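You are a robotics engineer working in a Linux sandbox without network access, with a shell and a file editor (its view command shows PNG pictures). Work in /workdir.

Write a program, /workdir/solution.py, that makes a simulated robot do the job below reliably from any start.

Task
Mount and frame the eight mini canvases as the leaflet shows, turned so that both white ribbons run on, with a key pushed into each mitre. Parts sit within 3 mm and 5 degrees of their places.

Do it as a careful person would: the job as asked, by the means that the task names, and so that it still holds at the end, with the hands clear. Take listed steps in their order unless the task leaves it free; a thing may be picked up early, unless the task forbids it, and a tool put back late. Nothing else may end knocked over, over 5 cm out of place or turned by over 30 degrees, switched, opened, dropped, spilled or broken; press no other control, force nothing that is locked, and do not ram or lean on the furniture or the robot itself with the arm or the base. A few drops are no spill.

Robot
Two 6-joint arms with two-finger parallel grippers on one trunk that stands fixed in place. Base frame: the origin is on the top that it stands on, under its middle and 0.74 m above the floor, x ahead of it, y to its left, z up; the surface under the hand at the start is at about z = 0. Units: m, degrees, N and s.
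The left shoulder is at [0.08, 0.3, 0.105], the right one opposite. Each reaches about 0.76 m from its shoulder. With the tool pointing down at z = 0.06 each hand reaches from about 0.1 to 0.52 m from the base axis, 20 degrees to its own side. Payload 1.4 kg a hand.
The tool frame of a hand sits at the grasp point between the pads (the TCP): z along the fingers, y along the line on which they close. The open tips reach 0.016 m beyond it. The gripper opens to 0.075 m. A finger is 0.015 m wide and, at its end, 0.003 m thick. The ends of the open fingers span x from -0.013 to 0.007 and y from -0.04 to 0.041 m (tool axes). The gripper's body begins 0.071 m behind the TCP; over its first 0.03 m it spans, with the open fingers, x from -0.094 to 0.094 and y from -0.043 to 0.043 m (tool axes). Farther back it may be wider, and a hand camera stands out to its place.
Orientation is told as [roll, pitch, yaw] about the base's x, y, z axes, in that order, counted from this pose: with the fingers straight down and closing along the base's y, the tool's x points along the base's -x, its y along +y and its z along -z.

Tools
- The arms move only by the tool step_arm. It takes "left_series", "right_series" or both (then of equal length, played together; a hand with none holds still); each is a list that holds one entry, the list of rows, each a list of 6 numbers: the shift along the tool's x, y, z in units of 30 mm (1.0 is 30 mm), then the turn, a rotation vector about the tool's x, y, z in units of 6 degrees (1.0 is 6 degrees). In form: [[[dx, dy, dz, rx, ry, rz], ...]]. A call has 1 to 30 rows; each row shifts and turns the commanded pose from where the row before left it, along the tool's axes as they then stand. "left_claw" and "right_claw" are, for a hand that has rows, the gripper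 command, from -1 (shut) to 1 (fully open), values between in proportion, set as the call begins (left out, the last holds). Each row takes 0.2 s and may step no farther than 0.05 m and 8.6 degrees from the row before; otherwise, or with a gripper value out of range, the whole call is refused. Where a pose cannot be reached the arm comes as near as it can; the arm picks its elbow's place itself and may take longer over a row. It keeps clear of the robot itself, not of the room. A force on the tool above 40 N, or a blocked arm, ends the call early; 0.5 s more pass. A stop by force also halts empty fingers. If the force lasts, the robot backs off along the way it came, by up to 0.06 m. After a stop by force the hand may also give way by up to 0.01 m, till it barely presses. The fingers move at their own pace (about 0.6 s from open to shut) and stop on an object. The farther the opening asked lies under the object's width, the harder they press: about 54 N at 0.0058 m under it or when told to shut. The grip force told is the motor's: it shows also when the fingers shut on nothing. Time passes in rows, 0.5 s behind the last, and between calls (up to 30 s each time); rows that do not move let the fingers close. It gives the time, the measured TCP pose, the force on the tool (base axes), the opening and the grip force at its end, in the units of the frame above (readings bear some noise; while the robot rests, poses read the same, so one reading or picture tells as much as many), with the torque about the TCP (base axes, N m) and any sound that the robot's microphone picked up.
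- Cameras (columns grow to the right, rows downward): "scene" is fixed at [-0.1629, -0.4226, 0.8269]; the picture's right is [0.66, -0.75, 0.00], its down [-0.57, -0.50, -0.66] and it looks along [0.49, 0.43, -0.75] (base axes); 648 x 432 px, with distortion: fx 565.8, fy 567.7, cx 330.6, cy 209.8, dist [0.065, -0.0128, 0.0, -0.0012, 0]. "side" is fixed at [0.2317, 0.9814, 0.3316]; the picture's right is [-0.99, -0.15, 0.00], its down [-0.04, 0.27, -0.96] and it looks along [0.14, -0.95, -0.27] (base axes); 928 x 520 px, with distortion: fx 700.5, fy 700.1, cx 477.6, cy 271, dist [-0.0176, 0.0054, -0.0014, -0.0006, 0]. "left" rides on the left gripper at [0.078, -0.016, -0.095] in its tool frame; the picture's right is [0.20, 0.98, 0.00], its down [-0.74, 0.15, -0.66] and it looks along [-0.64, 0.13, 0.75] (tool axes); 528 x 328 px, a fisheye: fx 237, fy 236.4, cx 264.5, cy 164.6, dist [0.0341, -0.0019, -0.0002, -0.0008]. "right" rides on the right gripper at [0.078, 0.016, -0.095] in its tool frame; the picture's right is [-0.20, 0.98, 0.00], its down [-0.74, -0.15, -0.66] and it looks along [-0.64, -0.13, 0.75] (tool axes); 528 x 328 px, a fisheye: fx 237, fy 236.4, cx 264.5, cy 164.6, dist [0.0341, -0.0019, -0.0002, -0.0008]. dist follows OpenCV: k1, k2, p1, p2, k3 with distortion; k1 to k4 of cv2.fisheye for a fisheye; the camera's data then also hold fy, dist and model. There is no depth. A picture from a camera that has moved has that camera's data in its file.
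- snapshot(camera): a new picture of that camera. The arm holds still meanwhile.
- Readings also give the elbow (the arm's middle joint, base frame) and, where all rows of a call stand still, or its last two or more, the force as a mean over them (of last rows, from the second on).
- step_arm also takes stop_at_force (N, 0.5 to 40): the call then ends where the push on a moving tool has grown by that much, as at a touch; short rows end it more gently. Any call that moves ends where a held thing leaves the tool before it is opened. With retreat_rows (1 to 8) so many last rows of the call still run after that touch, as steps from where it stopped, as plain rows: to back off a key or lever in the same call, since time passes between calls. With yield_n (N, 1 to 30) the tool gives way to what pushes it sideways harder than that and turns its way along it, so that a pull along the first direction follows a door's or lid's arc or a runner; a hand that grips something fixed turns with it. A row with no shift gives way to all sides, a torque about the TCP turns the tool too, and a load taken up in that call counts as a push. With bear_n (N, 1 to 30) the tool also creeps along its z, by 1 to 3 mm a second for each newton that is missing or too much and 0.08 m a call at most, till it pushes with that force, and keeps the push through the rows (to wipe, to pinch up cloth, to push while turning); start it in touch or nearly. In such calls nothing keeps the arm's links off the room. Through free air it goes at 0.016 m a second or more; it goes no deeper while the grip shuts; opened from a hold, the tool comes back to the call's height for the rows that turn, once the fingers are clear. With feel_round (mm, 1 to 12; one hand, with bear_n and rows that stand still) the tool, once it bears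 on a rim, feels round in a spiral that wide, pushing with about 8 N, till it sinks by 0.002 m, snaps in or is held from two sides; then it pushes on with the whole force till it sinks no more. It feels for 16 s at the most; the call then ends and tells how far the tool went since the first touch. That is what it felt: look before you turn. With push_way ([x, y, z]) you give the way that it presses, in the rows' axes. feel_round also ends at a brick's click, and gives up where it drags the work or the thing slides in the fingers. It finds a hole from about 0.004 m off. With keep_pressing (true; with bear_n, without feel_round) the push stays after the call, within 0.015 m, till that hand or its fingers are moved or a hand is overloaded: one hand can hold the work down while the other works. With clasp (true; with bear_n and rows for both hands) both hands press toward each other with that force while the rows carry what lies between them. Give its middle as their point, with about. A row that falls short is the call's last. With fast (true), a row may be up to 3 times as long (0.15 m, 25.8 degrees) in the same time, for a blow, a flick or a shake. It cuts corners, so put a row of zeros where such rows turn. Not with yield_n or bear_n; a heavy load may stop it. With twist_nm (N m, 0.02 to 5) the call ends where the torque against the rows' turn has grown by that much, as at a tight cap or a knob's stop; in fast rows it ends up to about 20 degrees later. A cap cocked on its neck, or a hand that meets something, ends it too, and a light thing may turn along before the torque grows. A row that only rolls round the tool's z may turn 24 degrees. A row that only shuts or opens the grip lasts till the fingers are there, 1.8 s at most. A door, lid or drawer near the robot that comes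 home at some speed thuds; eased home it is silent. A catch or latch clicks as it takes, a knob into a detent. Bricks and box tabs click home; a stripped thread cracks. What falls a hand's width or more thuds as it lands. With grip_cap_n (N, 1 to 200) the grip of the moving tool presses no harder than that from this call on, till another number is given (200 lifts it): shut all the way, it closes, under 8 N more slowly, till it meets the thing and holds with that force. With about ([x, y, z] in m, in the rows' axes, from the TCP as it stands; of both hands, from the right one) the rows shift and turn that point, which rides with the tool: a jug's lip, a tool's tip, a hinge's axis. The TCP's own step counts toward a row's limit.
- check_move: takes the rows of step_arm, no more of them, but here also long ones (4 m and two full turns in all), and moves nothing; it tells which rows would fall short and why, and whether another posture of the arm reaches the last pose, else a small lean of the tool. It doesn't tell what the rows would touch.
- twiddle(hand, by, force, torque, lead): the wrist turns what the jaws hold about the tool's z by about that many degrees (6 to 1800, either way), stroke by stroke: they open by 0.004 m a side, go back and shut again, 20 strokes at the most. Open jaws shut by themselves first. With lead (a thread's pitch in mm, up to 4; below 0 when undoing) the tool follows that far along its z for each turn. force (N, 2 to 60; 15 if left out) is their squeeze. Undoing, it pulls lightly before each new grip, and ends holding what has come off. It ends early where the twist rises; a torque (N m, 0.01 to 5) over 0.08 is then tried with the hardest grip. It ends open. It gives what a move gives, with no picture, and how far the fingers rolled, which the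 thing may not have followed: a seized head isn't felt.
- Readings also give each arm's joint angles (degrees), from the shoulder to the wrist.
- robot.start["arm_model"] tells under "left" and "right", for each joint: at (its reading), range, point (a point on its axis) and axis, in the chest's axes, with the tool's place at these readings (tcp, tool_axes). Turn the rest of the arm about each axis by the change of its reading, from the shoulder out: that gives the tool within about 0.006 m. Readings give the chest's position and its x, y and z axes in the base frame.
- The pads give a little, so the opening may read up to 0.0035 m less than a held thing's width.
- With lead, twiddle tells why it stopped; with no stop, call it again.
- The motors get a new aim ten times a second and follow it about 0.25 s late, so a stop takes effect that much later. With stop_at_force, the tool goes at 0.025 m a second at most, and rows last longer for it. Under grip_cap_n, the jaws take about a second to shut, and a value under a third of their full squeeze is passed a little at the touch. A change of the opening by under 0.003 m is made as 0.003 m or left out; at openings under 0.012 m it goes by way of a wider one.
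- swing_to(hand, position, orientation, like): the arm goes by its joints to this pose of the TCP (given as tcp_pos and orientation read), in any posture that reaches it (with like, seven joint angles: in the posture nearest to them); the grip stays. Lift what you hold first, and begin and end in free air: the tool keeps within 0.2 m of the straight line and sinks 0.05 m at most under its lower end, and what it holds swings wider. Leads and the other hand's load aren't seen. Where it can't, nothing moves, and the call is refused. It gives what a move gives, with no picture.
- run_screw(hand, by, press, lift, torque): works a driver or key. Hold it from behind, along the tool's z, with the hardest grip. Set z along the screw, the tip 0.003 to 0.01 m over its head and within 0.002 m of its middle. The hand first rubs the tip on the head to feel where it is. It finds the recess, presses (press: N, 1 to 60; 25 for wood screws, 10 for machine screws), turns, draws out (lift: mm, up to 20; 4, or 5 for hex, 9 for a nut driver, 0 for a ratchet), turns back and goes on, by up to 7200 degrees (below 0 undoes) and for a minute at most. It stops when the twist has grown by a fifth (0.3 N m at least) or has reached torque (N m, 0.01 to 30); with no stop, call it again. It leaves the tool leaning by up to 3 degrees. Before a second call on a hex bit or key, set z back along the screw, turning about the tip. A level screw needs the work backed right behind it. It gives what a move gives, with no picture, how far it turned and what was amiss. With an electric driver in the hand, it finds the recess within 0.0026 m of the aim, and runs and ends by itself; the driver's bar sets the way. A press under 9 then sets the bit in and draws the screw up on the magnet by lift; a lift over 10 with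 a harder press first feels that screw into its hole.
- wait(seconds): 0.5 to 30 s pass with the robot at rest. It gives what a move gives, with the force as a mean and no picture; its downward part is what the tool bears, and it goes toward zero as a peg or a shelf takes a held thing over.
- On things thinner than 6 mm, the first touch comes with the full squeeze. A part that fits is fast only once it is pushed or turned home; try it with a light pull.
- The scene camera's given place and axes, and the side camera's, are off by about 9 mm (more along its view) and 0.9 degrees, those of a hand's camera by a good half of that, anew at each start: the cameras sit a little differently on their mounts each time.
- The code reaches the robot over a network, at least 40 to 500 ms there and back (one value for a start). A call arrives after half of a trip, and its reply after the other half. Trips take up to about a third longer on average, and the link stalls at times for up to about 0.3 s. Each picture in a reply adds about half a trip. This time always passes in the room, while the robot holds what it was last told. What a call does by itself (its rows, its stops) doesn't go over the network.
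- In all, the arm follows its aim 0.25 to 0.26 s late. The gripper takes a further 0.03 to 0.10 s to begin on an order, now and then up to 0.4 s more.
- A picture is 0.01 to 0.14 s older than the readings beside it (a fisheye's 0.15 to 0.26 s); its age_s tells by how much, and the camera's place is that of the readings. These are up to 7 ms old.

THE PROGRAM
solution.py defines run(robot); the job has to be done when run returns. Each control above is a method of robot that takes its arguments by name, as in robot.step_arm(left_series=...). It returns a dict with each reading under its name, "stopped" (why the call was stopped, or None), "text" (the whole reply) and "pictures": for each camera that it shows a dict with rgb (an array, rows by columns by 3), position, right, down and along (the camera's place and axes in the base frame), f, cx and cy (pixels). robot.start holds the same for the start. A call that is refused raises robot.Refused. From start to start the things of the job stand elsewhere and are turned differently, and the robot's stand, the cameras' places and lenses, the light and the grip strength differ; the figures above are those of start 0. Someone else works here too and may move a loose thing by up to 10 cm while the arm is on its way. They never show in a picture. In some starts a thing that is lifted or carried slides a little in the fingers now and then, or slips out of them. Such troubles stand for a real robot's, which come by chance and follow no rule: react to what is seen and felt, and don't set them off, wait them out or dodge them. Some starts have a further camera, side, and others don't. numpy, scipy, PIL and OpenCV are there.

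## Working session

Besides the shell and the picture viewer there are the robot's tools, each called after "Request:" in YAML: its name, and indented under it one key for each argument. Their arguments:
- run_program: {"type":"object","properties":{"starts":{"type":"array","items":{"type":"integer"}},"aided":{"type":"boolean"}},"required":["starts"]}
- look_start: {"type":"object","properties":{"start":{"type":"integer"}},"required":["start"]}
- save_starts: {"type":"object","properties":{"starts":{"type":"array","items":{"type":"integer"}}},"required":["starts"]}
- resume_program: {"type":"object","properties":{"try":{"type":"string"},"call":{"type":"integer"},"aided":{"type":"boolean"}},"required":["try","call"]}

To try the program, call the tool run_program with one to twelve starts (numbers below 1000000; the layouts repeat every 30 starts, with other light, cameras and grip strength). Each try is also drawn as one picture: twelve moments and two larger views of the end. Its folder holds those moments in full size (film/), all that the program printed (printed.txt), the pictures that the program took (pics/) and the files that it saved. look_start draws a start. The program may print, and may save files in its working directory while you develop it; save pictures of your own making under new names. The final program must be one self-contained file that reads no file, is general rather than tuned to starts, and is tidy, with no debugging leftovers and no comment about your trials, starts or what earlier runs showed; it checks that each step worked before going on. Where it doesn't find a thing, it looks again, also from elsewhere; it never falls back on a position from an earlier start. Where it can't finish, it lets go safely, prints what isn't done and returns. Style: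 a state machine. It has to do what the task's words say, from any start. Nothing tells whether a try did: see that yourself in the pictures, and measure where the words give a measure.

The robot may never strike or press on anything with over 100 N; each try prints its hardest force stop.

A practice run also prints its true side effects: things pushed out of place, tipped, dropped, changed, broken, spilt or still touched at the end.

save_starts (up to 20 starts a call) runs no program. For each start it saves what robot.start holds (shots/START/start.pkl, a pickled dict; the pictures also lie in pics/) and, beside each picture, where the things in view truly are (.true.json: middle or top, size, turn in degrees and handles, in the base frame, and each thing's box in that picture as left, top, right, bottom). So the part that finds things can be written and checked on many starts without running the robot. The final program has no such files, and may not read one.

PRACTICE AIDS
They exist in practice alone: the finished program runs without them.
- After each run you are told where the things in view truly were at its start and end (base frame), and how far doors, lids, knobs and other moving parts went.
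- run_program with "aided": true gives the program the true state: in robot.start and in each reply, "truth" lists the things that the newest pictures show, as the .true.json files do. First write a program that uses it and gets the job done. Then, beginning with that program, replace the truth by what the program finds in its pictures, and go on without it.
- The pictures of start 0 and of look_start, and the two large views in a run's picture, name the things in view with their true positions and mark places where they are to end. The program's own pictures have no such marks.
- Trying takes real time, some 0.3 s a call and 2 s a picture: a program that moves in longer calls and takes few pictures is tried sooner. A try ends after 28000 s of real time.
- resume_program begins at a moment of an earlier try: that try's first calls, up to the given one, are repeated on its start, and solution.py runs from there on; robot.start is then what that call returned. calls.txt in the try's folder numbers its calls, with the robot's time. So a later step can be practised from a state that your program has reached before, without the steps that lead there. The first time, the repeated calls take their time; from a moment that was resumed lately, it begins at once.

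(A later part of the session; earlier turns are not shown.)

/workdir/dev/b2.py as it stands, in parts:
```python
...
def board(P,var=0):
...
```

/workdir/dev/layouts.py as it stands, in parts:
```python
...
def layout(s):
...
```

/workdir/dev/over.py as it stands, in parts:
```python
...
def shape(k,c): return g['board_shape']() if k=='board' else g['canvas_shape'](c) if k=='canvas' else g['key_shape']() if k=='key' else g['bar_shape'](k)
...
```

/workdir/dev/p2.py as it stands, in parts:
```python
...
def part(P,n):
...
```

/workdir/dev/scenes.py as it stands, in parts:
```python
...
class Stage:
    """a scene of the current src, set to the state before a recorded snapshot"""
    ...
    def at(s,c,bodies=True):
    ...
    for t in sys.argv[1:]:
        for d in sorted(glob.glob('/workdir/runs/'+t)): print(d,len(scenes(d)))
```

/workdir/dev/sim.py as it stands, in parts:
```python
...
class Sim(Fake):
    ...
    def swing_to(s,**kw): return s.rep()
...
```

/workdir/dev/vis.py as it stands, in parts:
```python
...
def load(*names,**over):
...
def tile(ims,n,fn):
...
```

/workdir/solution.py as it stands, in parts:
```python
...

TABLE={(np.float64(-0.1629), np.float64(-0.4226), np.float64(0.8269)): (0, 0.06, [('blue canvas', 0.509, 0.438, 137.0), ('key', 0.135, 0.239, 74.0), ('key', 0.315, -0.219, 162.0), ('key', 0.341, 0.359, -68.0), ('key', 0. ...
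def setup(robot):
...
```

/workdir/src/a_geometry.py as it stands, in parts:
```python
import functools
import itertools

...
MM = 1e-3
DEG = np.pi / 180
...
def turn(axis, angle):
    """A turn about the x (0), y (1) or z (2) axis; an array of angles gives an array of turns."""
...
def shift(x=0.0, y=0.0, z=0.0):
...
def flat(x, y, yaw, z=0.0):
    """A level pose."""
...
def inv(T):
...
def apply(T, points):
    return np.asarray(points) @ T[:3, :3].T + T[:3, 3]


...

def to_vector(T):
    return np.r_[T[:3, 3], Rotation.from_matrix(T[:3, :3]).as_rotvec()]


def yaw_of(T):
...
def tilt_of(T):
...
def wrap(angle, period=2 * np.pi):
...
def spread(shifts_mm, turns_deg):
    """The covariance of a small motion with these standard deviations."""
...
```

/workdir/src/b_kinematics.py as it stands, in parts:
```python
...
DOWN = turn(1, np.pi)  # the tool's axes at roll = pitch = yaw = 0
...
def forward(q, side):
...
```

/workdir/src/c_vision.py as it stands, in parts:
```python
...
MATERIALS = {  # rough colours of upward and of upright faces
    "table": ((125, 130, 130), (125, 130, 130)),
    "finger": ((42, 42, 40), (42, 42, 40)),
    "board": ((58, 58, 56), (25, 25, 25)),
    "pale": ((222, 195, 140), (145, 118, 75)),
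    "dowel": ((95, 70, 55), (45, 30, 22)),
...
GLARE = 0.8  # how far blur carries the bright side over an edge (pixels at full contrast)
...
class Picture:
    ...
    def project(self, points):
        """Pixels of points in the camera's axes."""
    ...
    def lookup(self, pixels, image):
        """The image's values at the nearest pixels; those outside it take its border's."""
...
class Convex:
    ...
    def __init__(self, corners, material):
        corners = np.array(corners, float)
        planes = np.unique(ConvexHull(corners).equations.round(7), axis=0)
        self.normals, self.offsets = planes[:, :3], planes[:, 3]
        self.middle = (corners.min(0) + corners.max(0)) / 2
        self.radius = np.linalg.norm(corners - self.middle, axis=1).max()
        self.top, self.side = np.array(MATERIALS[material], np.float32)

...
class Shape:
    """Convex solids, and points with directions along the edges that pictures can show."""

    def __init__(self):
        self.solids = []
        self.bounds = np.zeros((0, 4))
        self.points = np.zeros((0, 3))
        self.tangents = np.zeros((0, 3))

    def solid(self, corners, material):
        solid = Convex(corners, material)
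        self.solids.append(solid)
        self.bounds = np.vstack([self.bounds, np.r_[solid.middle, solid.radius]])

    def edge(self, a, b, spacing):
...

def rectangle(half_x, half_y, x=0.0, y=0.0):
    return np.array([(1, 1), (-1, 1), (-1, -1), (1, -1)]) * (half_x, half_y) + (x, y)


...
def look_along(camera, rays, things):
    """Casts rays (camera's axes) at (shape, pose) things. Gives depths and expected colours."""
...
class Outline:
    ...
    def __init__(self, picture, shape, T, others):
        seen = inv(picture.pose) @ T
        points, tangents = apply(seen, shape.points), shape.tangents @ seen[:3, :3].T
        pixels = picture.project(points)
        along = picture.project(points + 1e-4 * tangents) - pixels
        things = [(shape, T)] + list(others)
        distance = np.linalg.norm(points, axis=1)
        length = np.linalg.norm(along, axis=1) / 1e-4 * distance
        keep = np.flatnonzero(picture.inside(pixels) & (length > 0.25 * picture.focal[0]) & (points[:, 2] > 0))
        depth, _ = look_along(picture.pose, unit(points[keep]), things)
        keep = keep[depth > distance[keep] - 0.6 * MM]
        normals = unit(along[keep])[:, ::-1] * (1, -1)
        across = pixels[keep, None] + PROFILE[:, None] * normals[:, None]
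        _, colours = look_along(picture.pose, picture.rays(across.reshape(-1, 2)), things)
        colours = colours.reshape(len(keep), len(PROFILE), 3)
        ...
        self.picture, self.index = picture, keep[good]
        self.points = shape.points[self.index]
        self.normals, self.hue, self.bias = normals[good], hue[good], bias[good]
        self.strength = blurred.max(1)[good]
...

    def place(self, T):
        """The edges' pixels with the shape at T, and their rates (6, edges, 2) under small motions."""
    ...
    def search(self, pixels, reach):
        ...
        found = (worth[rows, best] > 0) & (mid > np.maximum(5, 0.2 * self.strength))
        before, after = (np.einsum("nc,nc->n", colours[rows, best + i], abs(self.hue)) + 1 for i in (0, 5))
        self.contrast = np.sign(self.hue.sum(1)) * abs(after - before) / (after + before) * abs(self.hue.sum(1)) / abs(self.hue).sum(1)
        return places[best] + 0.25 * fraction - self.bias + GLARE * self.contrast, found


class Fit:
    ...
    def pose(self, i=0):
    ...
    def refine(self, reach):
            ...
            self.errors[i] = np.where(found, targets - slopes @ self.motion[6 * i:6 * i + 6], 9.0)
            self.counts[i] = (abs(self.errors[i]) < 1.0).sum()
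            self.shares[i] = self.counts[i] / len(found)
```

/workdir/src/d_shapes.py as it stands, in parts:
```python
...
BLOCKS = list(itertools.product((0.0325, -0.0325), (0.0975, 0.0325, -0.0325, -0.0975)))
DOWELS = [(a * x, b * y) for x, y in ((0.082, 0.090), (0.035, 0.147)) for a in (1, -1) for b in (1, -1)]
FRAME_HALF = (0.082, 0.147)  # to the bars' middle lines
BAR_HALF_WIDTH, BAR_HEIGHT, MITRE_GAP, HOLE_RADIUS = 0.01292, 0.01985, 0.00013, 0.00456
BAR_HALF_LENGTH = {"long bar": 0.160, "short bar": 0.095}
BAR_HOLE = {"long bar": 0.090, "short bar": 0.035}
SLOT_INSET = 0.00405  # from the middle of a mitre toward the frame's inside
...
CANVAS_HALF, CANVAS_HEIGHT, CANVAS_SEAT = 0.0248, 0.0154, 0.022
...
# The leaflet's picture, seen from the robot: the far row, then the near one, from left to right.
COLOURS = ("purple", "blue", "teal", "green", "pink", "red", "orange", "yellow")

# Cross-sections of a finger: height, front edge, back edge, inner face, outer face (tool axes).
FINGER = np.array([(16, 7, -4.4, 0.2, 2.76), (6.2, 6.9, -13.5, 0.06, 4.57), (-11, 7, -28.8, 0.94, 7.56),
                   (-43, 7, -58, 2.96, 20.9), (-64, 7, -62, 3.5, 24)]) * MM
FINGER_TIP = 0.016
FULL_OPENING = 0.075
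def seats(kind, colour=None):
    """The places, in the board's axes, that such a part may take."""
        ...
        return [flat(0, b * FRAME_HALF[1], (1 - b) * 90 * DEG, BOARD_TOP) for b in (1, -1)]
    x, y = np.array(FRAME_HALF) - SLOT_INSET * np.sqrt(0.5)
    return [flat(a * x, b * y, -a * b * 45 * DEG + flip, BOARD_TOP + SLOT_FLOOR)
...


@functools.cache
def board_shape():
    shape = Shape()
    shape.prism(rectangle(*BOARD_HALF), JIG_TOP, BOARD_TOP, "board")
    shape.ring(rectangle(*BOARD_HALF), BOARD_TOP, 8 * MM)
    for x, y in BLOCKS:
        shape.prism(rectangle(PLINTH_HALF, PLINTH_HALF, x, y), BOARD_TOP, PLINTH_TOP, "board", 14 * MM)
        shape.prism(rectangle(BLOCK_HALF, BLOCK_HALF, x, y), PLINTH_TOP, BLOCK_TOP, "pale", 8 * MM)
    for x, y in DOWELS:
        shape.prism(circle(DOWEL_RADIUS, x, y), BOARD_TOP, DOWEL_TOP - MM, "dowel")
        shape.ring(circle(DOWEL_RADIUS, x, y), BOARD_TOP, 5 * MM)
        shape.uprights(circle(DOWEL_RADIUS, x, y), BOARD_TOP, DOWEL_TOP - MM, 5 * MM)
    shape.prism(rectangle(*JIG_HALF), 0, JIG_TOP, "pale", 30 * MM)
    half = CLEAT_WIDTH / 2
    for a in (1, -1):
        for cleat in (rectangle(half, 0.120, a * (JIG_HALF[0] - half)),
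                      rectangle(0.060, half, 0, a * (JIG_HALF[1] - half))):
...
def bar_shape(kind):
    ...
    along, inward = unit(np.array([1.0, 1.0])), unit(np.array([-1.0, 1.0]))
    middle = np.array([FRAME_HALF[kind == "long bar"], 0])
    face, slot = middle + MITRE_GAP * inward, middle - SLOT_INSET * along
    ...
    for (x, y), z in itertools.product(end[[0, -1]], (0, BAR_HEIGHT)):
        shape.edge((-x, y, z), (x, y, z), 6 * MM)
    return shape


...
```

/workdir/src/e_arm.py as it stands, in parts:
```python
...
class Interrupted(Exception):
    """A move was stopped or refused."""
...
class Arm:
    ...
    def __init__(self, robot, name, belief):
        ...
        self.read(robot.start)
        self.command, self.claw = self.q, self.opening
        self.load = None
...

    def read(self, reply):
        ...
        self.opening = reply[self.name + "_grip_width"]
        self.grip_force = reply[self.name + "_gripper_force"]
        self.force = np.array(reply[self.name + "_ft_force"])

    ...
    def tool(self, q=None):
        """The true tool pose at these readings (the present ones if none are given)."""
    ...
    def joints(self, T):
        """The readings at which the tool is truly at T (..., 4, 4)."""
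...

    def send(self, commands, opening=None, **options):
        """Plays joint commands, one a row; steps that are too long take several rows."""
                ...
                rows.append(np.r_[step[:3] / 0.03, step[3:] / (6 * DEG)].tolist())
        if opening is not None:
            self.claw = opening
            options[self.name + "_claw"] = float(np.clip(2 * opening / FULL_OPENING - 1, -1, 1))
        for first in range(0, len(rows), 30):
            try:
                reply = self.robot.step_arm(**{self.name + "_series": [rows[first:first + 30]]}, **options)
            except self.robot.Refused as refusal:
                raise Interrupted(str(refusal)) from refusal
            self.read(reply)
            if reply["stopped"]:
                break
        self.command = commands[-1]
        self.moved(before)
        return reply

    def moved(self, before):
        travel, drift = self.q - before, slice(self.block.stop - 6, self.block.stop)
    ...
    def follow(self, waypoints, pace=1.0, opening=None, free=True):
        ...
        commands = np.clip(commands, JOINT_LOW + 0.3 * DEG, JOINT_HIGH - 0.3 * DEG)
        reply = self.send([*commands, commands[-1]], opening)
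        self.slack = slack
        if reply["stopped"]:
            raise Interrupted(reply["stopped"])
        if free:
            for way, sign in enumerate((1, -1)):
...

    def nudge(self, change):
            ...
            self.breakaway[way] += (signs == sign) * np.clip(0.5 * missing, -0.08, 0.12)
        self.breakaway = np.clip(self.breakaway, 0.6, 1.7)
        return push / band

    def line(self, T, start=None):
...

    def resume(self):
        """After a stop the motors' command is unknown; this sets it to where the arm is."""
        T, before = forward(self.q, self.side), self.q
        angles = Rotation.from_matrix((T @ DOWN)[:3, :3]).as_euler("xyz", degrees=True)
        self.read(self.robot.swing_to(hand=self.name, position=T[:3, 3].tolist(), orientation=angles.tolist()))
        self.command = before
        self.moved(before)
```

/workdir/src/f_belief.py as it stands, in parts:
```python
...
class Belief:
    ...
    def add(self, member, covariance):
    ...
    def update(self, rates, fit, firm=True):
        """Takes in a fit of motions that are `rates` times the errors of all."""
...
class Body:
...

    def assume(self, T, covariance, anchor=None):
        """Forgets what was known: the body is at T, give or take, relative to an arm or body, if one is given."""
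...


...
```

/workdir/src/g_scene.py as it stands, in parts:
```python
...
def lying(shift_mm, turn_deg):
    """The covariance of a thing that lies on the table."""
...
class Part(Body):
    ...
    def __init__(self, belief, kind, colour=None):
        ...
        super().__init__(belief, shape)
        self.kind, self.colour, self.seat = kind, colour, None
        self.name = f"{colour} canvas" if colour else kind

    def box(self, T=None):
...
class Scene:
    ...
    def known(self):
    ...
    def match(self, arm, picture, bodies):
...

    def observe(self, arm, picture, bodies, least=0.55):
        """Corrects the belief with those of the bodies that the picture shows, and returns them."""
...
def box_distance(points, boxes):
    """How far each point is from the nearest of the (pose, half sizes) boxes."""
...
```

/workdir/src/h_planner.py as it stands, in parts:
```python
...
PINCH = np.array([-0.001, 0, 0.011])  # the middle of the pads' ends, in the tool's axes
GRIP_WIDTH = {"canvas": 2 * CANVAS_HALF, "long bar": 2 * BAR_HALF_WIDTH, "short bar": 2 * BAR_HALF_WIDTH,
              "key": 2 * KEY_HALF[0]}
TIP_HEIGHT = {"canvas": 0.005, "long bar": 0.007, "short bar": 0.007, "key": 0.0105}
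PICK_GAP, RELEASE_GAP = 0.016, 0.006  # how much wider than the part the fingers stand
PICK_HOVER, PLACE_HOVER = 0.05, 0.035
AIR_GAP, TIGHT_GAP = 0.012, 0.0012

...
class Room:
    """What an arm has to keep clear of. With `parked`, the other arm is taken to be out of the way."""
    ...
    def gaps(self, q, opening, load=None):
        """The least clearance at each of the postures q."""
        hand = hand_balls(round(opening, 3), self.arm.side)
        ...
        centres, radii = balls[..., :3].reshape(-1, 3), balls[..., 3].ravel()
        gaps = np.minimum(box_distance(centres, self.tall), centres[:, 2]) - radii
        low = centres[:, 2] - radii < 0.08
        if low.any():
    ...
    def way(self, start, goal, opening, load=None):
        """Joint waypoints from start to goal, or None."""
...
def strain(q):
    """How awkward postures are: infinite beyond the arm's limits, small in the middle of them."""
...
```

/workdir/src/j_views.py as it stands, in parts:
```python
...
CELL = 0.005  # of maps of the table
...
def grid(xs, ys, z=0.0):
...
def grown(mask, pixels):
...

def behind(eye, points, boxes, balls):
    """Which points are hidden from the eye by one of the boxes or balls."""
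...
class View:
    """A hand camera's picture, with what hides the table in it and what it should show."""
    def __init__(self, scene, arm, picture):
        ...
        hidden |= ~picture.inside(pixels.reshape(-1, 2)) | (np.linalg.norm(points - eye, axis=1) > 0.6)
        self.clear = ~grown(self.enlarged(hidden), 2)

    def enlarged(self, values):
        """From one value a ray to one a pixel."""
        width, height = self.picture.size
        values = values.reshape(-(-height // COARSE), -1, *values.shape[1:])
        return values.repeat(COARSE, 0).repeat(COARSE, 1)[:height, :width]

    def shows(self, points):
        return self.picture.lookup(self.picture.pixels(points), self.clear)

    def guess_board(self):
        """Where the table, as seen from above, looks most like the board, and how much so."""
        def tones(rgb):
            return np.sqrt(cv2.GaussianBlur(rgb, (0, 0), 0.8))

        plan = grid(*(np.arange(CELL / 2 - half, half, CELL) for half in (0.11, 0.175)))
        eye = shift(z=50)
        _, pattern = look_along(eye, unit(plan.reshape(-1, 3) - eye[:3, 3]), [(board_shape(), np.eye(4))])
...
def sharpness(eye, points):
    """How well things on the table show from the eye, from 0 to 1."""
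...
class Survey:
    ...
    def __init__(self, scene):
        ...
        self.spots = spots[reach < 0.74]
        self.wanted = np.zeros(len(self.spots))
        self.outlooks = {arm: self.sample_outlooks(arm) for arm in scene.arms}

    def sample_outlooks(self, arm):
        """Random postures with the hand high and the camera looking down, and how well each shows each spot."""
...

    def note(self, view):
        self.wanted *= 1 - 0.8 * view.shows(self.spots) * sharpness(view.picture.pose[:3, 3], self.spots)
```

```bash
cd /workdir && python - <<'E'
def sub(f,a,b,n=1):
    s=open(f).read(); assert s.count(a)>=1,(f,a); open(f,'w').write(s.replace(a,b) if n==0 else s.replace(a,b,n))
sub('/workdir/src/c_vision.py','''        corners = np.array(corners, float)
        planes''','''        self.corners = corners = np.array(corners, float)
        planes''')
sub('/workdir/src/c_vision.py','''def rectangle(''','''@functools.cache
def skin(shape, count, margin=0.0):
    """The corners of a shape's hull, and points spread over it, each with its normal times its area."""
    corners = np.vstack([solid.corners for solid in shape.solids])
    corners = corners[ConvexHull(corners).vertices]
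    corners = corners + margin * np.sign(corners - (corners.min(0) + corners.max(0)) / 2)
    hull = ConvexHull(corners)
    faces = corners[hull.simplices]
    areas = np.linalg.norm(np.cross(faces[:, 1] - faces[:, 0], faces[:, 2] - faces[:, 0]), axis=1) / 2
    chosen = np.searchsorted(np.cumsum(areas), (np.arange(count) + 0.5) / count * areas.sum())
    u, v = (np.outer(np.arange(count), (0.7548777, 0.5698403)) % 1).T
    shares = np.stack([1 - np.sqrt(u), np.sqrt(u) * (1 - v), np.sqrt(u) * v], 1)
    return corners, np.einsum("nk,nkc->nc", shares, faces[chosen]), hull.equations[chosen, :3] * areas.sum() / count


def rectangle(''')
sub('/workdir/src/c_vision.py','''        before, after = (np.einsum("nc,nc->n", colours[rows, best + i], abs(self.hue)) + 1 for i in (0, 5))
        self.contrast = np.sign(self.hue.sum(1)) * abs(after - before) / (after + before) * abs(self.hue.sum(1)) / abs(self.hue).sum(1)
        return places[best] + 0.25 * fraction - self.bias + GLARE * self.contrast, found''','''        before, after = (np.einsum("nc,nc->n", colours[rows, best + i], abs(self.hue)) + 1 for i in (0, 5))
        contrast = abs(after - before) / (after + before) * self.hue.sum(1) / abs(self.hue).sum(1)
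        return places[best] + 0.25 * fraction - self.bias + GLARE * contrast, found''')
sub('/workdir/src/d_shapes.py','''COLOURS = ("purple", "blue", "teal", "green", "pink", "red", "orange", "yellow")
''','''# With each colour, how far its ribbon runs off the canvas's x axis at one edge, the middle and the other edge (mm).
RIBBONS = {"purple": (-17, -6, 8), "blue": (15, 15, 11), "teal": (2, -12, -16), "green": (-15, -7, 7),
           "pink": (-15, -10, 3), "red": (13, 14, 13), "orange": (4, -10, -15), "yellow": (-14, -4, 10)}
COLOURS = list(RIBBONS)
''')
sub('/workdir/src/a_geometry.py','''def to_vector(T):''','''def from_vectors(shifts, turns):
    """Poses from arrays of shifts and of rotation vectors."""
    T = np.tile(np.eye(4), (len(shifts), 1, 1))
    T[:, :3, 3], T[:, :3, :3] = shifts, Rotation.from_rotvec(turns).as_matrix()
    return T


def to_vector(T):''')
sub('/workdir/src/a_geometry.py','''    return np.asarray(points) @ T[:3, :3].T + T[:3, 3]
''','''    """Moves points by a pose, or by each of an array of poses."""
    return np.asarray(points) @ T[..., :3, :3].swapaxes(-1, -2) + (T[:, None, :3, 3] if T.ndim > 2 else T[:3, 3])
''')
sub('/workdir/src/g_scene.py','''        self.kind, self.colour, self.seat = kind, colour, None
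''','''        self.kind, self.colour, self.seat = kind, colour, None
        self.material = colour or kind.split()[-1]
''')
E
cat > src/k_finder.py <<'E'
# --------------------------------------------------------------------------------------
# Finding parts by their colours and silhouettes
# --------------------------------------------------------------------------------------

TINTS = {  # hue and its tolerance (degrees), least and most saturation, most brightness (the table's is 1)
    "purple": (267, 22, 0.22, 2, 9), "blue": (222, 18, 0.25, 2, 9), "teal": (182, 18, 0.25, 2, 9),
    "green": (112, 28, 0.22, 2, 9), "pink": (330, 18, 0.18, 2, 9), "red": (0, 11, 0.3, 2, 9),
    "orange": (22, 8, 0.4, 2, 9), "yellow": (53, 11, 0.3, 2, 9),
    "bar": (31.5, 7, 0.27, 0.68, 9), "key": (18, 12, 0.12, 0.52, 0.95),
}
FALLEN = spread(4, 6)  # the covariance of a part that may lie anyhow


def likeness(hsv, material, leeway=1.0):
    """How much colours are like a material's, from 0 to 1."""
    hue, tolerance, least, most, brightest = TINTS[material]
    tests = ((leeway * tolerance - abs(wrap(hsv[..., 0] - hue, 360))) / (0.6 * tolerance),
             (hsv[..., 1] - least) / 0.1, (leeway * most - hsv[..., 1]) / 0.1, (brightest - hsv[..., 2]) / 0.2)
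    return np.clip(np.minimum.reduce(tests) + 0.5, 0, 1)


def resting(poses, points, boxes):
    """The poses, raised or lowered till the points rest on the table or on level boxes."""
    points = apply(poses, points)
    ground = np.zeros(points.shape[:2])
    for T, half in boxes:
        over = (abs((points - T[:3, 3]) @ T[:3, :2]) < half[:2]).all(-1)
        ground = np.maximum(ground, over * (T[2, 3] + half[2]))
    poses[:, 2, 3] += (ground - points[..., 2]).max(1)
    return poses


class Finder:
    """Seeks one part in one view. `known` marks the pixels where its colour would mean something."""

    def __init__(self, view, part):
        self.view, self.part, self.picture, self.scene = view, part, view.picture, view.scene
        _, expected = view.foreseen(but=part)
        self.telling = view.clear & ~grown(view.enlarged(likeness(expected, part.material, 1.6) > 0.3), 3)
        self.like = likeness(view.hsv, part.material) * self.telling

    def cover(self, poses, count, margin=0.0):
        """For the silhouette at each pose: its area in the part's colour and its telling area, in pixels."""
        _, points, normals = skin(self.part.shape, count, margin)
        seen = inv(self.picture.pose) @ poses
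        points, normals = apply(seen, points), normals @ seen[:, :3, :3].swapaxes(1, 2)
        areas = np.maximum(-(points * normals).sum(-1), 0) / (points ** 2).sum(-1) ** 1.5 * self.picture.focal.prod()
        pixels = self.picture.project(points)
        return [(areas * self.picture.lookup(pixels, image)).sum(1) for image in (self.like, self.telling)]

    def overlap(self, T):
        """The shares of the silhouette, and of a rim round it, that have the part's colour."""
        (like, area), (wider_like, wider_area) = (np.ravel(self.cover(T[None], 3000, m)) for m in (0.0, 0.005))
        return like / (area + 10), (wider_like - like) / max(wider_area - area, 10)

    def in_sight(self, T):
        """Whether enough of the part would show to tell what it is."""
        _, points, _ = skin(self.part.shape, 3000, 0.005)
        shown = self.picture.lookup(self.picture.pixels(apply(T, points)), self.telling)
        ends = [shown[points[:, 0] * sign > 0.75 * self.part.size[0]].mean() > 0.55 for sign in (1, -1)]
        return shown.mean() > 0.55 and all(ends) or self.part.kind == "long bar" and shown.mean() > 0.68 and any(ends)

    def blobs(self):
        """For each patch of the part's colour that could be it, the rays (base frame) through its pixels."""
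        mask = cv2.morphologyEx((self.like > 0.5).astype(np.uint8), cv2.MORPH_CLOSE,
                                np.ones((9, 9) if self.part.colour else (1, 1), np.uint8))
        count, labels, stats, _ = cv2.connectedComponentsWithStats(mask)
        eye = self.picture.pose[:3, 3]
        for label in sorted(range(1, count), key=lambda i: -stats[i, cv2.CC_STAT_AREA])[:12]:
            rays = self.picture.rays(np.argwhere(labels == label)[:, ::-1]) @ self.picture.pose[:3, :3].T
            distances = eye[2] / np.maximum(-rays[:, 2], 0.1)
            size = (distances ** 2).sum() / self.picture.focal.prod() / (4 * self.part.size[0] * self.part.size[1])
            if len(rays) > 45 and 0.25 < size < 7 and np.median(distances) < 0.45:
                yield rays

    def best_pose(self, rays, fallen):
        """The pose whose silhouette best covers a patch, found by random trials that narrow down."""
        chance, eye, (half, _, height) = np.random.default_rng(0), self.picture.pose[:3, 3], self.part.size
        count, n, centre = 160 if half > 0.05 else 90, 900 if fallen else 350, shift(z=height / 2)
        rays = rays[chance.integers(len(rays), size=(2, n))]
        ends = eye + rays * ((height / 2 + fallen * chance.uniform(0, 0.035, n) - eye[2]) / rays[..., 2])[..., None]
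        along = ends[1] - ends[0]
        poses = from_vectors(ends.mean(0), np.arctan2(along[:, 1:2], along[:, :1]) * (0, 0, 1))
        poses = poses @ from_vectors(chance.normal(size=(n, 1)) * (0.25 * half, 0, 0), np.zeros((n, 3)))
        if fallen and self.part.kind == "key":
            poses = poses @ turn(0, chance.integers(2, size=n) * np.pi / 2)
        boxes = [box for box in Room(self.scene, self.view.arm, [self.part]).low
                 if fallen and box_distance(ends[0, :40], [box]).min() < half + 0.02]
        support = np.vstack(skin(self.part.shape, 150)[:2]) - centre[:3, 3]
        steps = np.array([0.12 * half + 0.002, 0.004, 0.004, 0.3 * fallen, fallen * 0.005 / half, 0.005 / half])
        for scale in (1.0, 0.7, 0.5, 0.3, 0.2, 0.1):
            poses = resting(poses, support, boxes)
            like, area = self.cover(poses @ inv(centre), count)
            best = poses[np.argsort(-(2 * like - area) / like.max() + 4 * poses[:, 2, 3])[:10]]
            trials = chance.normal(size=(n // 2, 6)) * steps * scale
            trials[:, 5] += np.pi * (chance.random(n // 2) < 0.2)
            poses = np.vstack([best, best[chance.integers(10, size=n // 2)] @ from_vectors(trials[:, :3], trials[:, 3:])])
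        return best[0] @ inv(centre)

    def ribbon_turn(self, T):
        """By how much a canvas's pose has to be turned to have its ribbon where it shows; None if that is unclear."""
        steps = np.linspace(-21, 21, 22)
        spots = grid(steps, steps, CANVAS_HEIGHT / MM)
        middle = np.polyval(np.polyfit((-25, 0, 25), RIBBONS[self.part.colour], 2), spots[..., 0])
        ribbon, scores = np.exp(-0.5 * ((spots[..., 1] - middle) / 3.5) ** 2), []
        for quarter in range(4):
            pixels = self.picture.pixels(apply(T @ turn(2, quarter * np.pi / 2), spots * MM))
            shown = self.picture.lookup(pixels, self.view.clear)
            if shown.mean() < 0.6:
                return None
            scores.append(np.corrcoef(ribbon[shown], -self.picture.lookup(pixels, self.view.hsv)[shown][:, 1])[0, 1])
        second, best = np.sort(scores)[-2:]
        return np.argmax(scores) * np.pi / 2 if best > 0.5 and best > second + 0.15 else None

    def fitted(self, T, covariance):
        """The pose that the picture's edges give near T, and the share of the outline that they confirm."""
        self.part.assume(T, covariance)
        _, fit = self.scene.match(self.view.arm, self.picture, [self.part])
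        self.part.pose = None
        return fit.pose(), fit.shares[0]

    def candidates(self, fallen):
        for rays in self.blobs():
            T = self.best_pose(rays, fallen)
            inside, rim = self.overlap(T)
            if inside < 0.55 or rim > 0.45 or not self.in_sight(T):
                continue
            level = tilt_of(T) < 8 * DEG and T[2, 3] < 0.004
            T, covariance = (flat(*T[:2, 3], yaw_of(T)), lying(3, 0.3 / self.part.size[0] ** 0.7)) if level else (T, FALLEN)
            flips = (0, np.pi) if self.part.material == "bar" else (0,)
            T, share = max((self.fitted(T @ turn(2, flip), covariance) for flip in flips), key=lambda fit: fit[1])
            inside, rim = self.overlap(T)
            angle = self.ribbon_turn(T) if self.part.colour else 0
            if DEBUG: DEBUG.append((self.part.name, T, inside, rim, share, angle))
            if inside > 0.55 and rim < 0.35 and share > 0.5 and angle is not None:
                yield T @ turn(2, angle), covariance, share + inside - rim

    def find(self, fallen=False):
        """Tells whether the view shows the part; if so, the belief takes it in."""
        self.part.pose = None
        found = max(self.candidates(fallen), key=lambda candidate: candidate[2], default=None)
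        if found:
            self.part.assume(*found[:2], self.view.arm if False else None)
            self.scene.observe(self.view.arm, self.picture, [self.part], least=0.4)
        return found is not None
DEBUG = []
E
python - <<'E'
def sub(f,a,b,n=1):
    s=open(f).read(); assert s.count(a)>=1,(f,a); open(f,'w').write(s.replace(a,b) if n==0 else s.replace(a,b,n))
sub('/workdir/src/j_views.py','''        self.clear = ~grown(self.enlarged(hidden), 2)
''','''        self.clear = ~grown(self.enlarged(hidden), 2)
        self.renderings = {}
        soft = cv2.GaussianBlur(picture.rgb, (0, 0), 0.7)
        ground = soft[self.clear & self.enlarged(np.isinf(self.foreseen()[0]))]
        grey = ground[np.ptp(ground, axis=1) < 0.2 * ground.max(1)]
        self.hsv = balanced_hsv(soft, np.median(grey if len(grey) > 500 else soft.reshape(-1, 3), 0))

    def foreseen(self, but=None):
        """For each ray, the depth and the colour (hue, saturation, value) that the known things give."""
        depth, colours = np.full(len(self.rays), np.inf), np.zeros((len(self.rays), 3), np.float32)
        for body in self.scene.known():
            if body is not but:
                if body not in self.renderings:
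                    self.renderings[body] = look_along(self.picture.pose, self.rays, [(body.shape, body.place())])
                nearer = self.renderings[body][0] < depth
                depth[nearer], colours[nearer] = (values[nearer] for values in self.renderings[body])
        return depth, balanced_hsv(colours[None], MATERIALS["table"][0])[0]
''')
sub('/workdir/src/j_views.py','''def behind(''','''def balanced_hsv(rgb, table):
    """Hue, saturation and value of colours, in a light in which the table is white."""
    return cv2.cvtColor((rgb / table).astype(np.float32), cv2.COLOR_RGB2HSV)


def behind(''')
E
cat > dev/det.py <<'E'
from scenes import *
from fake import *
import time
g=load(); globals().update(g); DEBUG=g['DEBUG']; DEBUG.append(0)
def truth(n):
    T=[(t['name'].replace(' mini','').replace(' frame','').replace('bow-tie ',''),np.array(t['centre'][:2]),t['yaw']) for t in layout(n%30)]
    if n%30==1: T.append(('teal canvas',np.array([.624,-.472]),-136))
    return T
def judge(TR,name,T):
    c=[(np.linalg.norm(p-T[:2,3]),wrap(yaw_of(T)/DEG-y,180 if name=='key' else 360)) for nm,p,y in TR if nm==name]
    return min(c) if c else (9,0)
rec=[]
for d in sorted(glob.glob('/workdir/runs/'+sys.argv[1])):
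    st=Stage(g,d.split('/')[-1]); TR=truth(st.n); found={}; t0=time.time(); when=[]; k=0
    for c in st.S:
        sc,arm,pic=st.at(c)
        if sc.board.pose is None: continue
        k+=1
        sc.observe(arm,pic,[sc.board])
        for p,T in found.items(): p.assume(T,lying(3,2))
        v=View(sc,arm,pic); failed=set()
        for p in sc.parts[::-1]:
            if p.pose is None and p.name not in failed:
                del DEBUG[1:]
                if Finder(v,p).find():
                    found[p]=p.pose; e=judge(TR,p.name,p.pose); when.append('%s%d'%(p.name[:2],k))
                    if e[0]>.012 or abs(e[1])>8: print('  WRONG',st.n,c,p.name,p.pose[:2,3].round(3),np.round(e,3))
                else: failed.add(p.name)
                rec+=[(st.n,c,x[0],*judge(TR,x[0],x[1]@turn(2,x[5] or 0)),*x[2:]) for x in DEBUG[1:]]
    print(st.n,len(found),[p.name for p in sc.parts if p not in found],' '.join(when),'%.0fs'%(time.time()-t0))
for r in rec:
    good=r[3]<.012 and (abs(r[4])<10 or r[8] is None); ok=r[5]>.55 and r[6]<.35 and r[7]>.5 and r[8] is not None
    if not good or not ok or r[5]<.65 or r[7]<.6: print(r[0],r[1],r[2],'good' if good else 'BAD','ok' if ok else 'rej','%.3f %.0f in %.2f rim %.2f share %.2f'%r[3:8],r[8])
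E
export OMP_NUM_THREADS=1 OPENBLAS_NUM_THREADS=1; cd dev; (python det.py '012_start3*' > /tmp/o1 2>&1 & python det.py '012_start[45]*' >/tmp/o2 2>&1; wait); cat /tmp/o1 /tmp/o2
```

```text
  WRONG 31 14 long bar [0.299 0.09 ] [ 0.268 81.68 ]
  WRONG 31 19 short bar [ 0.517 -0.061] [ 0.326 96.396]
31 15 ['yellow canvas'] lo1 gr2 ke3 lo3 sh3 ke4 ke4 re4 pu4 ke5 sh5 pi5 bl5 or6 te9 5s
  WRONG 33 16 orange canvas [0.277 0.444] [ 0.016 -1.09 ]
  WRONG 33 16 green canvas [0.145 0.436] [ 0.015 -1.21 ]
33 14 ['blue canvas', 'key'] ke1 ye1 or1 gr1 te1 pu1 ke4 sh4 pi4 ke5 lo5 lo5 sh7 re7 7s
  WRONG 35 12 long bar [ 0.232 -0.065] [ 0.353 80.05 ]
  WRONG 35 17 short bar [ 0.465 -0.264] [ 0.354 94.66 ]
35 16 [] ke1 ke1 ye1 pi1 bl1 ke2 lo2 gr3 te3 pu3 ke4 lo4 sh4 or4 re5 sh8 6s
38 16 [] re1 ke2 bl2 lo3 lo3 ke5 pi5 ke6 sh6 te6 pu6 ke7 ye7 or9 gr9 sh13 7s
31 14 long bar BAD ok 0.268 82 in 0.76 rim 0.01 share 0.75 0
31 19 short bar BAD ok 0.326 96 in 0.97 rim 0.19 share 0.68 0
31 23 orange canvas BAD rej 0.143 97 in 0.61 rim 0.41 share 0.34 None
33 16 orange canvas BAD ok 0.016 -1 in 0.71 rim 0.06 share 0.97 3.141592653589793
33 16 green canvas BAD ok 0.015 -1 in 0.80 rim 0.06 share 0.87 3.141592653589793
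33 20 long bar good rej 0.009 -1 in 0.97 rim 0.40 share 0.99 0
33 25 long bar BAD rej 0.206 87 in 0.77 rim 0.07 share 0.46 0
33 29 key BAD rej 0.595 -76 in 0.63 rim 0.25 share 0.23 0
33 48 key BAD rej 0.242 -42 in 0.36 rim 0.29 share 0.22 0
33 48 key BAD rej 0.242 -42 in 0.36 rim 0.29 share 0.20 0
35 9 key good ok 0.001 -0 in 0.59 rim 0.00 share 1.00 0
35 9 key good ok 0.001 -1 in 0.59 rim 0.00 share 1.00 0
35 12 long bar BAD ok 0.353 80 in 0.80 rim 0.03 share 0.75 0
35 12 orange canvas BAD rej 0.274 42 in 0.66 rim 0.26 share 0.67 None
35 15 teal canvas good ok 0.002 -1 in 0.60 rim 0.04 share 0.90 4.71238898038469
35 17 short bar BAD ok 0.354 95 in 0.98 rim 0.28 share 0.64 0
35 21 short bar BAD rej 0.265 102 in 0.71 rim 0.23 share 0.23 0
38 11 key good ok 0.002 -0 in 0.65 rim 0.00 share 0.98 0
38 18 green canvas BAD rej 0.001 10 in 0.68 rim 0.08 share 0.38 3.141592653589793
38 26 orange canvas BAD rej 0.188 23 in 0.55 rim 0.22 share 0.55 None
38 28 orange canvas good ok 0.001 -1 in 0.60 rim 0.09 share 0.96 4.71238898038469
38 30 short bar BAD rej 0.351 -176 in 0.70 rim 0.33 share 0.23 0
/workdir/src/k_finder.py:94: RuntimeWarning: divide by zero encountered in divide
  best = poses[np.argsort(-(2 * like - area) / like.max() + 4 * poses[:, 2, 3])[:10]]
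42 15 ['blue canvas'] lo1 re1 gr1 ke2 ke4 sh4 te4 ke5 ke5 sh5 or5 pi5 lo8 pu9 ye13 6s
  WRONG 46 17 short bar [0.47  0.152] [  0.186 -88.811]
46 14 ['long bar', 'key'] sh1 bl1 sh4 or4 gr4 ke5 ke5 ye5 pu5 re6 ke7 pi8 te9 lo12 7s
  WRONG 47 31 long bar [ 0.151 -0.42 ] [   0.361 -100.486]
47 15 ['short bar'] ke2 pi2 ke3 ke3 pu3 ke4 sh4 bl4 ye5 re5 te5 gr6 or7 lo10 lo13 7s
53 16 [] ke1 pu1 ke2 or3 ke4 ke4 sh4 pi4 ye5 re5 te5 sh7 lo8 lo8 gr8 bl8 6s
59 15 ['red canvas'] ke1 or1 pi1 bl1 sh2 gr2 ke4 ye4 te4 lo6 lo6 pu6 ke7 sh7 ke8 6s
42 15 long bar BAD rej 0.138 -92 in 0.73 rim 0.19 share 0.41 0
42 18 long bar BAD rej 0.237 -89 in 0.74 rim 0.04 share 0.48 0
46 15 green canvas good rej 0.003 -92 in 0.74 rim 0.03 share 0.96 None
46 17 short bar BAD ok 0.186 -89 in 0.96 rim 0.15 share 0.69 0
46 17 short bar BAD ok 0.227 94 in 0.95 rim 0.24 share 0.69 0
46 22 long bar BAD rej 0.239 -81 in 0.79 rim 0.03 share 0.49 0
46 25 key BAD rej 0.160 -14 in 0.52 rim 0.24 share 0.31 0
46 25 key BAD rej 0.208 -12 in 0.43 rim 0.27 share 0.29 0
46 25 key BAD ok 0.209 -2 in 0.62 rim 0.32 share 0.55 0
46 25 key BAD rej 0.160 -13 in 0.53 rim 0.25 share 0.29 0
46 25 key BAD rej 0.209 -15 in 0.44 rim 0.28 share 0.25 0
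46 25 key BAD rej 0.208 50 in 0.55 rim 0.35 share 0.36 0
46 25 long bar BAD rej 0.407 88 in 0.59 rim 0.58 share 0.08 0
46 45 key BAD rej 0.331 -33 in 0.52 rim 0.30 share 0.34 0
46 45 key BAD rej 0.208 33 in 0.59 rim 0.37 share 0.41 0
46 45 key BAD rej 0.209 40 in 0.57 rim 0.39 share 0.43 0
46 45 key BAD rej 0.212 -59 in 0.60 rim 0.40 share 0.41 0
46 45 long bar BAD rej 0.579 -175 in 0.65 rim 0.27 share 0.26 0
47 10 short bar BAD rej 0.239 -92 in 0.98 rim 0.43 share 0.66 0
47 10 orange canvas BAD rej 0.264 11 in 0.67 rim 0.23 share 0.54 None
47 10 orange canvas BAD rej 0.457 11 in 0.55 rim 0.52 share 0.20 0.0
47 13 key good ok 0.002 -0 in 0.59 rim 0.01 share 1.00 0
47 17 long bar BAD rej 0.258 90 in 0.68 rim 0.03 share 0.49 0
47 22 orange canvas BAD rej 0.374 -168 in 0.66 rim 0.28 share 0.44 None
47 26 short bar BAD rej 0.244 -91 in 0.64 rim 0.17 share 0.28 0
47 31 long bar BAD ok 0.361 -100 in 0.78 rim 0.06 share 0.71 0
47 31 short bar BAD rej 0.280 101 in 0.96 rim 0.08 share 0.49 0
47 38 short bar BAD rej 0.302 101 in 0.97 rim 0.20 share 0.48 0
53 13 short bar BAD rej 0.224 88 in 0.97 rim 0.38 share 0.55 0
53 23 short bar BAD rej 0.331 179 in 0.65 rim 0.37 share 0.24 0
53 26 long bar BAD rej 0.248 92 in 0.72 rim 0.01 share 0.45 0
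59 15 key good ok 0.002 -1 in 0.59 rim -0.00 share 0.94 0
59 15 orange canvas BAD rej 0.133 157 in 0.54 rim 0.34 share 0.37 0.0
59 18 long bar BAD rej 0.320 7 in 0.70 rim 0.06 share 0.47 0
59 33 key BAD rej 0.115 12 in 0.59 rim 0.41 share 0.20 0
59 39 red canvas good rej 0.002 91 in 0.60 rim 0.01 share 0.77 None
```

```bash
cd /workdir && python - <<'E'
def sub(f,a,b,n=1):
    f='/workdir/src/'+f; s=open(f).read(); assert s.count(a)>=1,(f,a); open(f,'w').write(s.replace(a,b) if n==0 else s.replace(a,b,n))
def cut(f,a,b,new):
    f='/workdir/src/'+f; s=open(f).read(); i=s.index(a); j=s.index(b,i) if b else len(s); open(f,'w').write(s[:i]+new+s[j:])
sub('a_geometry.py','import functools\n','import collections\nimport functools\n')
# shapes: seats half a millimetre out, holes as landmarks
sub('d_shapes.py','''DOWELS = [(a * x, b * y) for x, y in ((0.082, 0.090), (0.035, 0.147)) for a in (1, -1) for b in (1, -1)]
FRAME_HALF = (0.082, 0.147)  # to the bars' middle lines
''','''DOWELS = [(a * x, b * y) for x, y in ((0.0825, 0.090), (0.035, 0.1475)) for a in (1, -1) for b in (1, -1)]
FRAME_HALF = (0.0825, 0.1475)  # to the bars' middle lines
BAR_MITRE = {"long bar": 0.147, "short bar": 0.082}  # from a bar's middle to that of a mitre
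''')
sub('d_shapes.py','''    x, y = np.array(FRAME_HALF) - SLOT_INSET * np.sqrt(0.5)''','''    x, y = np.add(FRAME_HALF, (BAR_MITRE["short bar"], BAR_MITRE["long bar"])) / 2 - SLOT_INSET * np.sqrt(0.5)''')
sub('d_shapes.py','middle = np.array([FRAME_HALF[kind == "long bar"], 0])','middle = np.array([BAR_MITRE[kind], 0])')
sub('d_shapes.py','''        shape.edge((-x, y, z), (x, y, z), 6 * MM)
''','''        shape.edge((-x, y, z), (x, y, z), 6 * MM)
    shape.landmarks = np.flatnonzero(np.hypot(abs(shape.points[:, 0]) - BAR_HOLE[kind], shape.points[:, 1]) < 0.006)
''')
sub('c_vision.py','''    """Convex solids, and points with directions along the edges that pictures can show."""
''','''    """Convex solids, and points with directions along the edges that pictures can show.

    `landmarks` are those of the points without which a match would be ambiguous.
    """
''')
sub('c_vision.py','''        self.tangents = np.zeros((0, 3))
''','''        self.tangents = np.zeros((0, 3))
        self.landmarks = []
''')
sub('c_vision.py','''        self.points = shape.points[self.index]
''','''        self.points, self.landmarks = shape.points[self.index], np.isin(self.index, shape.landmarks)
''')
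sub('c_vision.py','''            self.counts[i] = (abs(self.errors[i]) < 1.0).sum()
            self.shares[i] = self.counts[i] / len(found)
''','''            matched, landmarks = abs(self.errors[i]) < 1.0, self.outlines[i].landmarks
            self.counts[i] = matched.sum()
            self.shares[i] = min(matched.mean(), 1.4 * matched[landmarks].mean() if landmarks.sum() > 5 else 1)
''')
# arm
sub('e_arm.py','''            if reply["stopped"]:
                break
        self.command = commands[-1]
        self.moved(before)
        return reply
''','''            if reply["stopped"]:
                self.moved(before)
                self.resume()
                raise Interrupted(reply["stopped"])
        self.command = commands[-1]
        self.moved(before)
''')
sub('e_arm.py','''            except self.robot.Refused as refusal:
                raise Interrupted(str(refusal)) from refusal
''','''            except self.robot.Refused as refusal:
                self.resume()
                raise Interrupted(str(refusal)) from refusal
''')
sub('e_arm.py','''        reply = self.send([*commands, commands[-1]], opening)
        self.slack = slack
        if reply["stopped"]:
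            raise Interrupted(reply["stopped"])
''','''        self.send([*commands, commands[-1]], opening)
        self.slack = slack
''')
sub('e_arm.py','''    def send(self, commands, opening=None, **options):''','''    def send(self, commands, opening=None):''')
sub('e_arm.py','''        if opening is not None:
            self.claw = opening
            options[self.name + "_claw"] = float(np.clip(2 * opening / FULL_OPENING - 1, -1, 1))
''','''        options = {} if opening is None else {self.name + "_claw": float(min(2 * opening / FULL_OPENING - 1, 1))}
''')
sub('e_arm.py','self.command, self.claw = self.q, self.opening','self.command = self.q')
sub('e_arm.py','''        self.grip_force = reply[self.name + "_gripper_force"]
''','')
sub('e_arm.py','''        self.breakaway = np.clip(self.breakaway, 0.6, 1.7)
        return push / band
''','''        self.breakaway = np.clip(self.breakaway, 0.6, 1.7)
''')
cut('e_arm.py','    def resume(self):',None,'''    def resume(self):
        """Sets the motors' command, which is not told and which rows only add to, to where the arm is."""
        T, self.command = forward(self.q, self.side), self.q
        angles = Rotation.from_matrix((T @ DOWN)[:3, :3]).as_euler("xyz", degrees=True)
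        with contextlib.suppress(self.robot.Refused):
            self.read(self.robot.swing_to(hand=self.name, position=T[:3, 3].tolist(), orientation=angles.tolist()))
            self.moved(self.command)
''')
sub('a_geometry.py','import functools\n','import contextlib\nimport functools\n')
sub('g_scene.py','def observe(self, arm, picture, bodies, least=0.55):','def observe(self, arm, picture, bodies, least=0.45):')
sub('f_belief.py','''    def assume(self, T, covariance, anchor=None):''','''    def assume(self, T, covariance, anchor=None):''')
# planner
sub('h_planner.py','''PICK_GAP, RELEASE_GAP = 0.016, 0.006  # how much wider than the part the fingers stand
PICK_HOVER, PLACE_HOVER = 0.05, 0.035
''','''PICK_GAP, NARROW_GAP, RELEASE_GAP = 0.016, 0.008, 0.006  # how much wider than the part the fingers stand
PICK_HOVER, PLACE_HOVER = 0.05, 0.04
''')
sub('h_planner.py','''        gaps = np.minimum(box_distance(centres, self.tall), centres[:, 2]) - radii
''','''        gaps = np.minimum(box_distance(centres, self.tall) - radii, 6 * (centres[:, 2] - radii - 0.002))
''')
sub('h_planner.py','''        """The least clearance at each of the postures q."""''','''        """The least clearance at each of the postures q. The table, whose height is sure, may come nearer."""''')
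cut('h_planner.py','@functools.cache\ndef grips(kind):',None,'''@functools.cache
def grips(kind, tip_height):
    """Tool poses in a part's axes, and what speaks against each."""
    yaws = {"canvas": (0, 90, 180, 270), "key": (90, 270)}.get(kind, (0, 180))
    offsets = {"canvas": {0: 0, 0.016: 1.0}, "key": {0: 0},
               "long bar": {0.025: 0, 0.045: 0.3, 0: 0.5, 0.065: 0.8, -0.025: 1.0, -0.05: 1.5, 0.105: 4, -0.09: 4},
               "short bar": {0: 0, 0.02: 0.3, -0.02: 0.2, 0.045: 2}}[kind]
    tips = np.array([(FINGER[0, i], 0, FINGER_TIP) for i in (1, 2)])
    poses, costs = [], []
    for yaw, pitch, offset in itertools.product(yaws, (0, -10, -20, -32, 10, 20, 28, 36, 44), offsets):
        tilted = DOWN @ turn(1, -pitch * DEG)
        x, z = apply(tilted, PINCH)[0], apply(tilted, tips)[:, 2].min()
        poses.append(turn(2, yaw * DEG) @ shift(-x - offset, 0, tip_height - z) @ tilted)
        costs.append(offsets[offset] + (pitch / 30) ** 2)
    return np.array(poses), np.array(costs)


def pick_poses(tool):
    """From the hover down to the grip, along the fingers."""
    return tool[..., None, :, :] @ np.array([shift(z=-PICK_HOVER * share) for share in (1, 0.3, 0)])


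def place_poses(tool):
    """From the hover straight down to the place."""
    return np.array([shift(z=PLACE_HOVER * share) for share in (1, 0.3, 0)]) @ tool[..., None, :, :]


def is_toppled(T):
    return tilt_of(T) > 50 * DEG


# An arm takes a part with a grip (a tool pose in the part's axes) and puts it at a goal. That is
# one of the part's seats or, with `seat` None, a free spot on the table.
Carry = collections.namedtuple("Carry", "cost arm grip goal seat")


class Planner:
    """Finds the easiest way to bring a part to one of the seats."""

    def __init__(self, scene, part, seats):
        self.part, self.seats = part, seats
        self.rooms = {arm: Room(scene, arm, [part], parked=True) for arm in scene.arms}
        self.goals = np.array([scene.board.pose @ seat @ shift(z=0.004 * (part.kind == "key")) for seat in seats])
        self.grips, self.grip_costs = grips(part.kind, TIP_HEIGHT[part.kind])

    def costs(self, arm, poses, grips, taking, thorough=True):
        """How hard it is to take or put the part at each pose with each grip; only `thorough` minds what is in the way."""
        q = arm.joints((pick_poses if taking else place_poses)(poses[:, None] @ grips))
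        costs = strain(q).max(-1) * (0.5 if taking else 1)
        able = np.isfinite(costs)
        if thorough and able.any():
            opening = GRIP_WIDTH[self.part.kind] + (NARROW_GAP if taking else RELEASE_GAP)
            gaps = self.rooms[arm].gaps(q[able].reshape(-1, 6), opening).reshape(able.sum(), -1).min(1)
            costs[able] += np.where(gaps > TIGHT_GAP, taking * np.maximum(0, 1 - gaps / 0.007), np.inf)
        return costs

    def holds(self):
        """The ways to have the part in a hand: an arm, its grips, and their costs."""
        part, poses, costs = self.part, self.grips, self.grip_costs
        if part.holder:
            return [(part.holder, inv(part.pose)[None], np.zeros(1))]
        if is_toppled(part.pose):
            middle = apply(part.pose, (0, 0, part.size[2] / 2))
            poses, costs = grips(part.kind, 0.004)
            poses = inv(part.pose) @ flat(*middle[:2], np.arctan2(*part.pose[1::-1, 0]), middle[2] - part.size[1]) @ poses
        return [(arm, poses, costs + self.costs(arm, part.pose[None], poses, True)[0]) for arm in self.rooms]

    def best(self, holds, goals):
        """The easiest carry to one of the goals, with that goal's index in place of a seat."""
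        carries = [Carry(np.inf, None, None, None, 0)]
        for arm, poses, costs in holds:
            able = np.isfinite(costs)
            if able.any():
                totals = costs[able] + self.costs(arm, goals, poses[able], False)
                goal, grip = np.unravel_index(totals.argmin(), totals.shape)
                carries.append(Carry(totals[goal, grip], arm, poses[able][grip], goals[goal], goal))
        return min(carries, key=lambda carry: carry.cost)

    def direct(self):
        carry = self.best(self.holds(), self.goals)
        return carry._replace(seat=self.seats[carry.seat])

    def by_way_of(self, spots, clutter):
        """The easiest carry to one of the spots, counting what it takes to go on from there."""
        holds = [(arm, poses[np.isfinite(costs)], costs[np.isfinite(costs)]) for arm, poses, costs in self.holds()]
        seating = {arm: self.grip_costs + self.costs(arm, self.goals, self.grips, False).min(0) for arm in self.rooms}

        def total(index, thorough):
            there = np.min([(costs + self.costs(arm, spots[index], poses, False, thorough)).min(1, initial=np.inf)
                            for arm, poses, costs in holds], 0)
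            level = np.array([flat(*T[:2, 3], np.arctan2(*T[1::-1, 0])) for T in spots[index]])
            onward = np.min([(seating[arm] + self.costs(arm, level, self.grips, True, thorough)).min(1)
                             for arm in self.rooms], 0)
            unfinished = 8 + 10 * np.linalg.norm(level[:, :2, 3] - (0.25, 0), axis=1)
            return 0.8 + 0.4 * there + np.minimum(onward, unfinished) + clutter[index]

        bounds, cost, best = total(slice(None), False), np.inf, 0
        for i in np.argsort(bounds)[:30]:
            if bounds[i] < cost:
                cost, best = min((cost, best), (total([i], True)[0], i))
        return self.best(holds, spots[[best]])._replace(cost=cost, seat=None)
''')
sub('h_planner.py','''        if thorough and able.any():''','''        if thorough and able.any():''')
# survey
sub('j_views.py','''        self.wanted = np.zeros(len(self.spots))
''','''        self.wanted = np.zeros(len(self.spots))
        self.map = grid(np.arange(0.05, 0.6, CELL), np.arange(-0.6, 0.6, CELL))
        self.bare = np.zeros(self.map.shape[:2], bool)
''')
cut('j_views.py','    def note(self, view):',None,'''    def note(self, view):
        """Takes in what a view shows. Spots where something unexplained lies stay wanted."""
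        picture, eye = view.picture, view.picture.pose[:3, 3]
        covered = view.enlarged(np.isfinite(view.foreseen()[0]))
        bare = (view.hsv[..., 1] < 0.13) & (abs(view.hsv[..., 2] - 1) < 0.55) & view.clear & ~covered
        settled = ~grown(~(bare | grown(covered, 4)), 2) & view.clear
        self.wanted *= 1 - 0.8 * picture.lookup(picture.pixels(self.spots), settled) * sharpness(eye, self.spots)
        self.bare |= picture.lookup(picture.pixels(self.map), bare) & (sharpness(eye, self.map) > 0.2)

    def free_spots(self, part):
        """Poses at which a part could be set down, and how much of the ground round each was not seen bare."""
        chance, n, (x, y, height) = np.random.default_rng(0), 6000, part.size
        poses = from_vectors(chance.uniform((0.08, -0.55, 0), (0.55, 0.55, 0), (n, 3)),
                             chance.uniform(-np.pi, np.pi, (n, 1)) * (0, 0, 1))
        ground = grid(*(np.linspace(-half, half, int(half / 0.006) + 1) for half in (x + 0.018, y + 0.018)))
        ground = apply(poses, ground.reshape(-1, 3))
        cells = np.clip((ground - self.map[0, 0])[..., :2] / CELL + 0.5, 0, np.array(self.bare.shape) - 1).astype(int)
        clutter = 1 - self.bare[cells[..., 0], cells[..., 1]].mean(1)
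        room = Room(self.scene, self.scene.arms[0], [part])
        free = [i for i in np.flatnonzero(clutter < 0.2)[:900]
                if box_distance(ground[i] + (0, 0, 0.002), room.low + room.tall + room.foot).min() > 0][:350]
        poses = poses[free]
        if not part.holder and is_toppled(part.pose) or part.holder and is_toppled(DOWN @ part.pose):
            tilts = turn(0, chance.choice((-20, 20, 160, 200), len(poses)) * DEG)
            poses = resting(poses @ tilts @ shift(z=-height / 2), skin(part.shape, 150)[0], [])
        return poses, 10 * clutter[free]
''')
E
sed -n 1,60p src/k_finder.py >/dev/null
```

```text
(no output)
```

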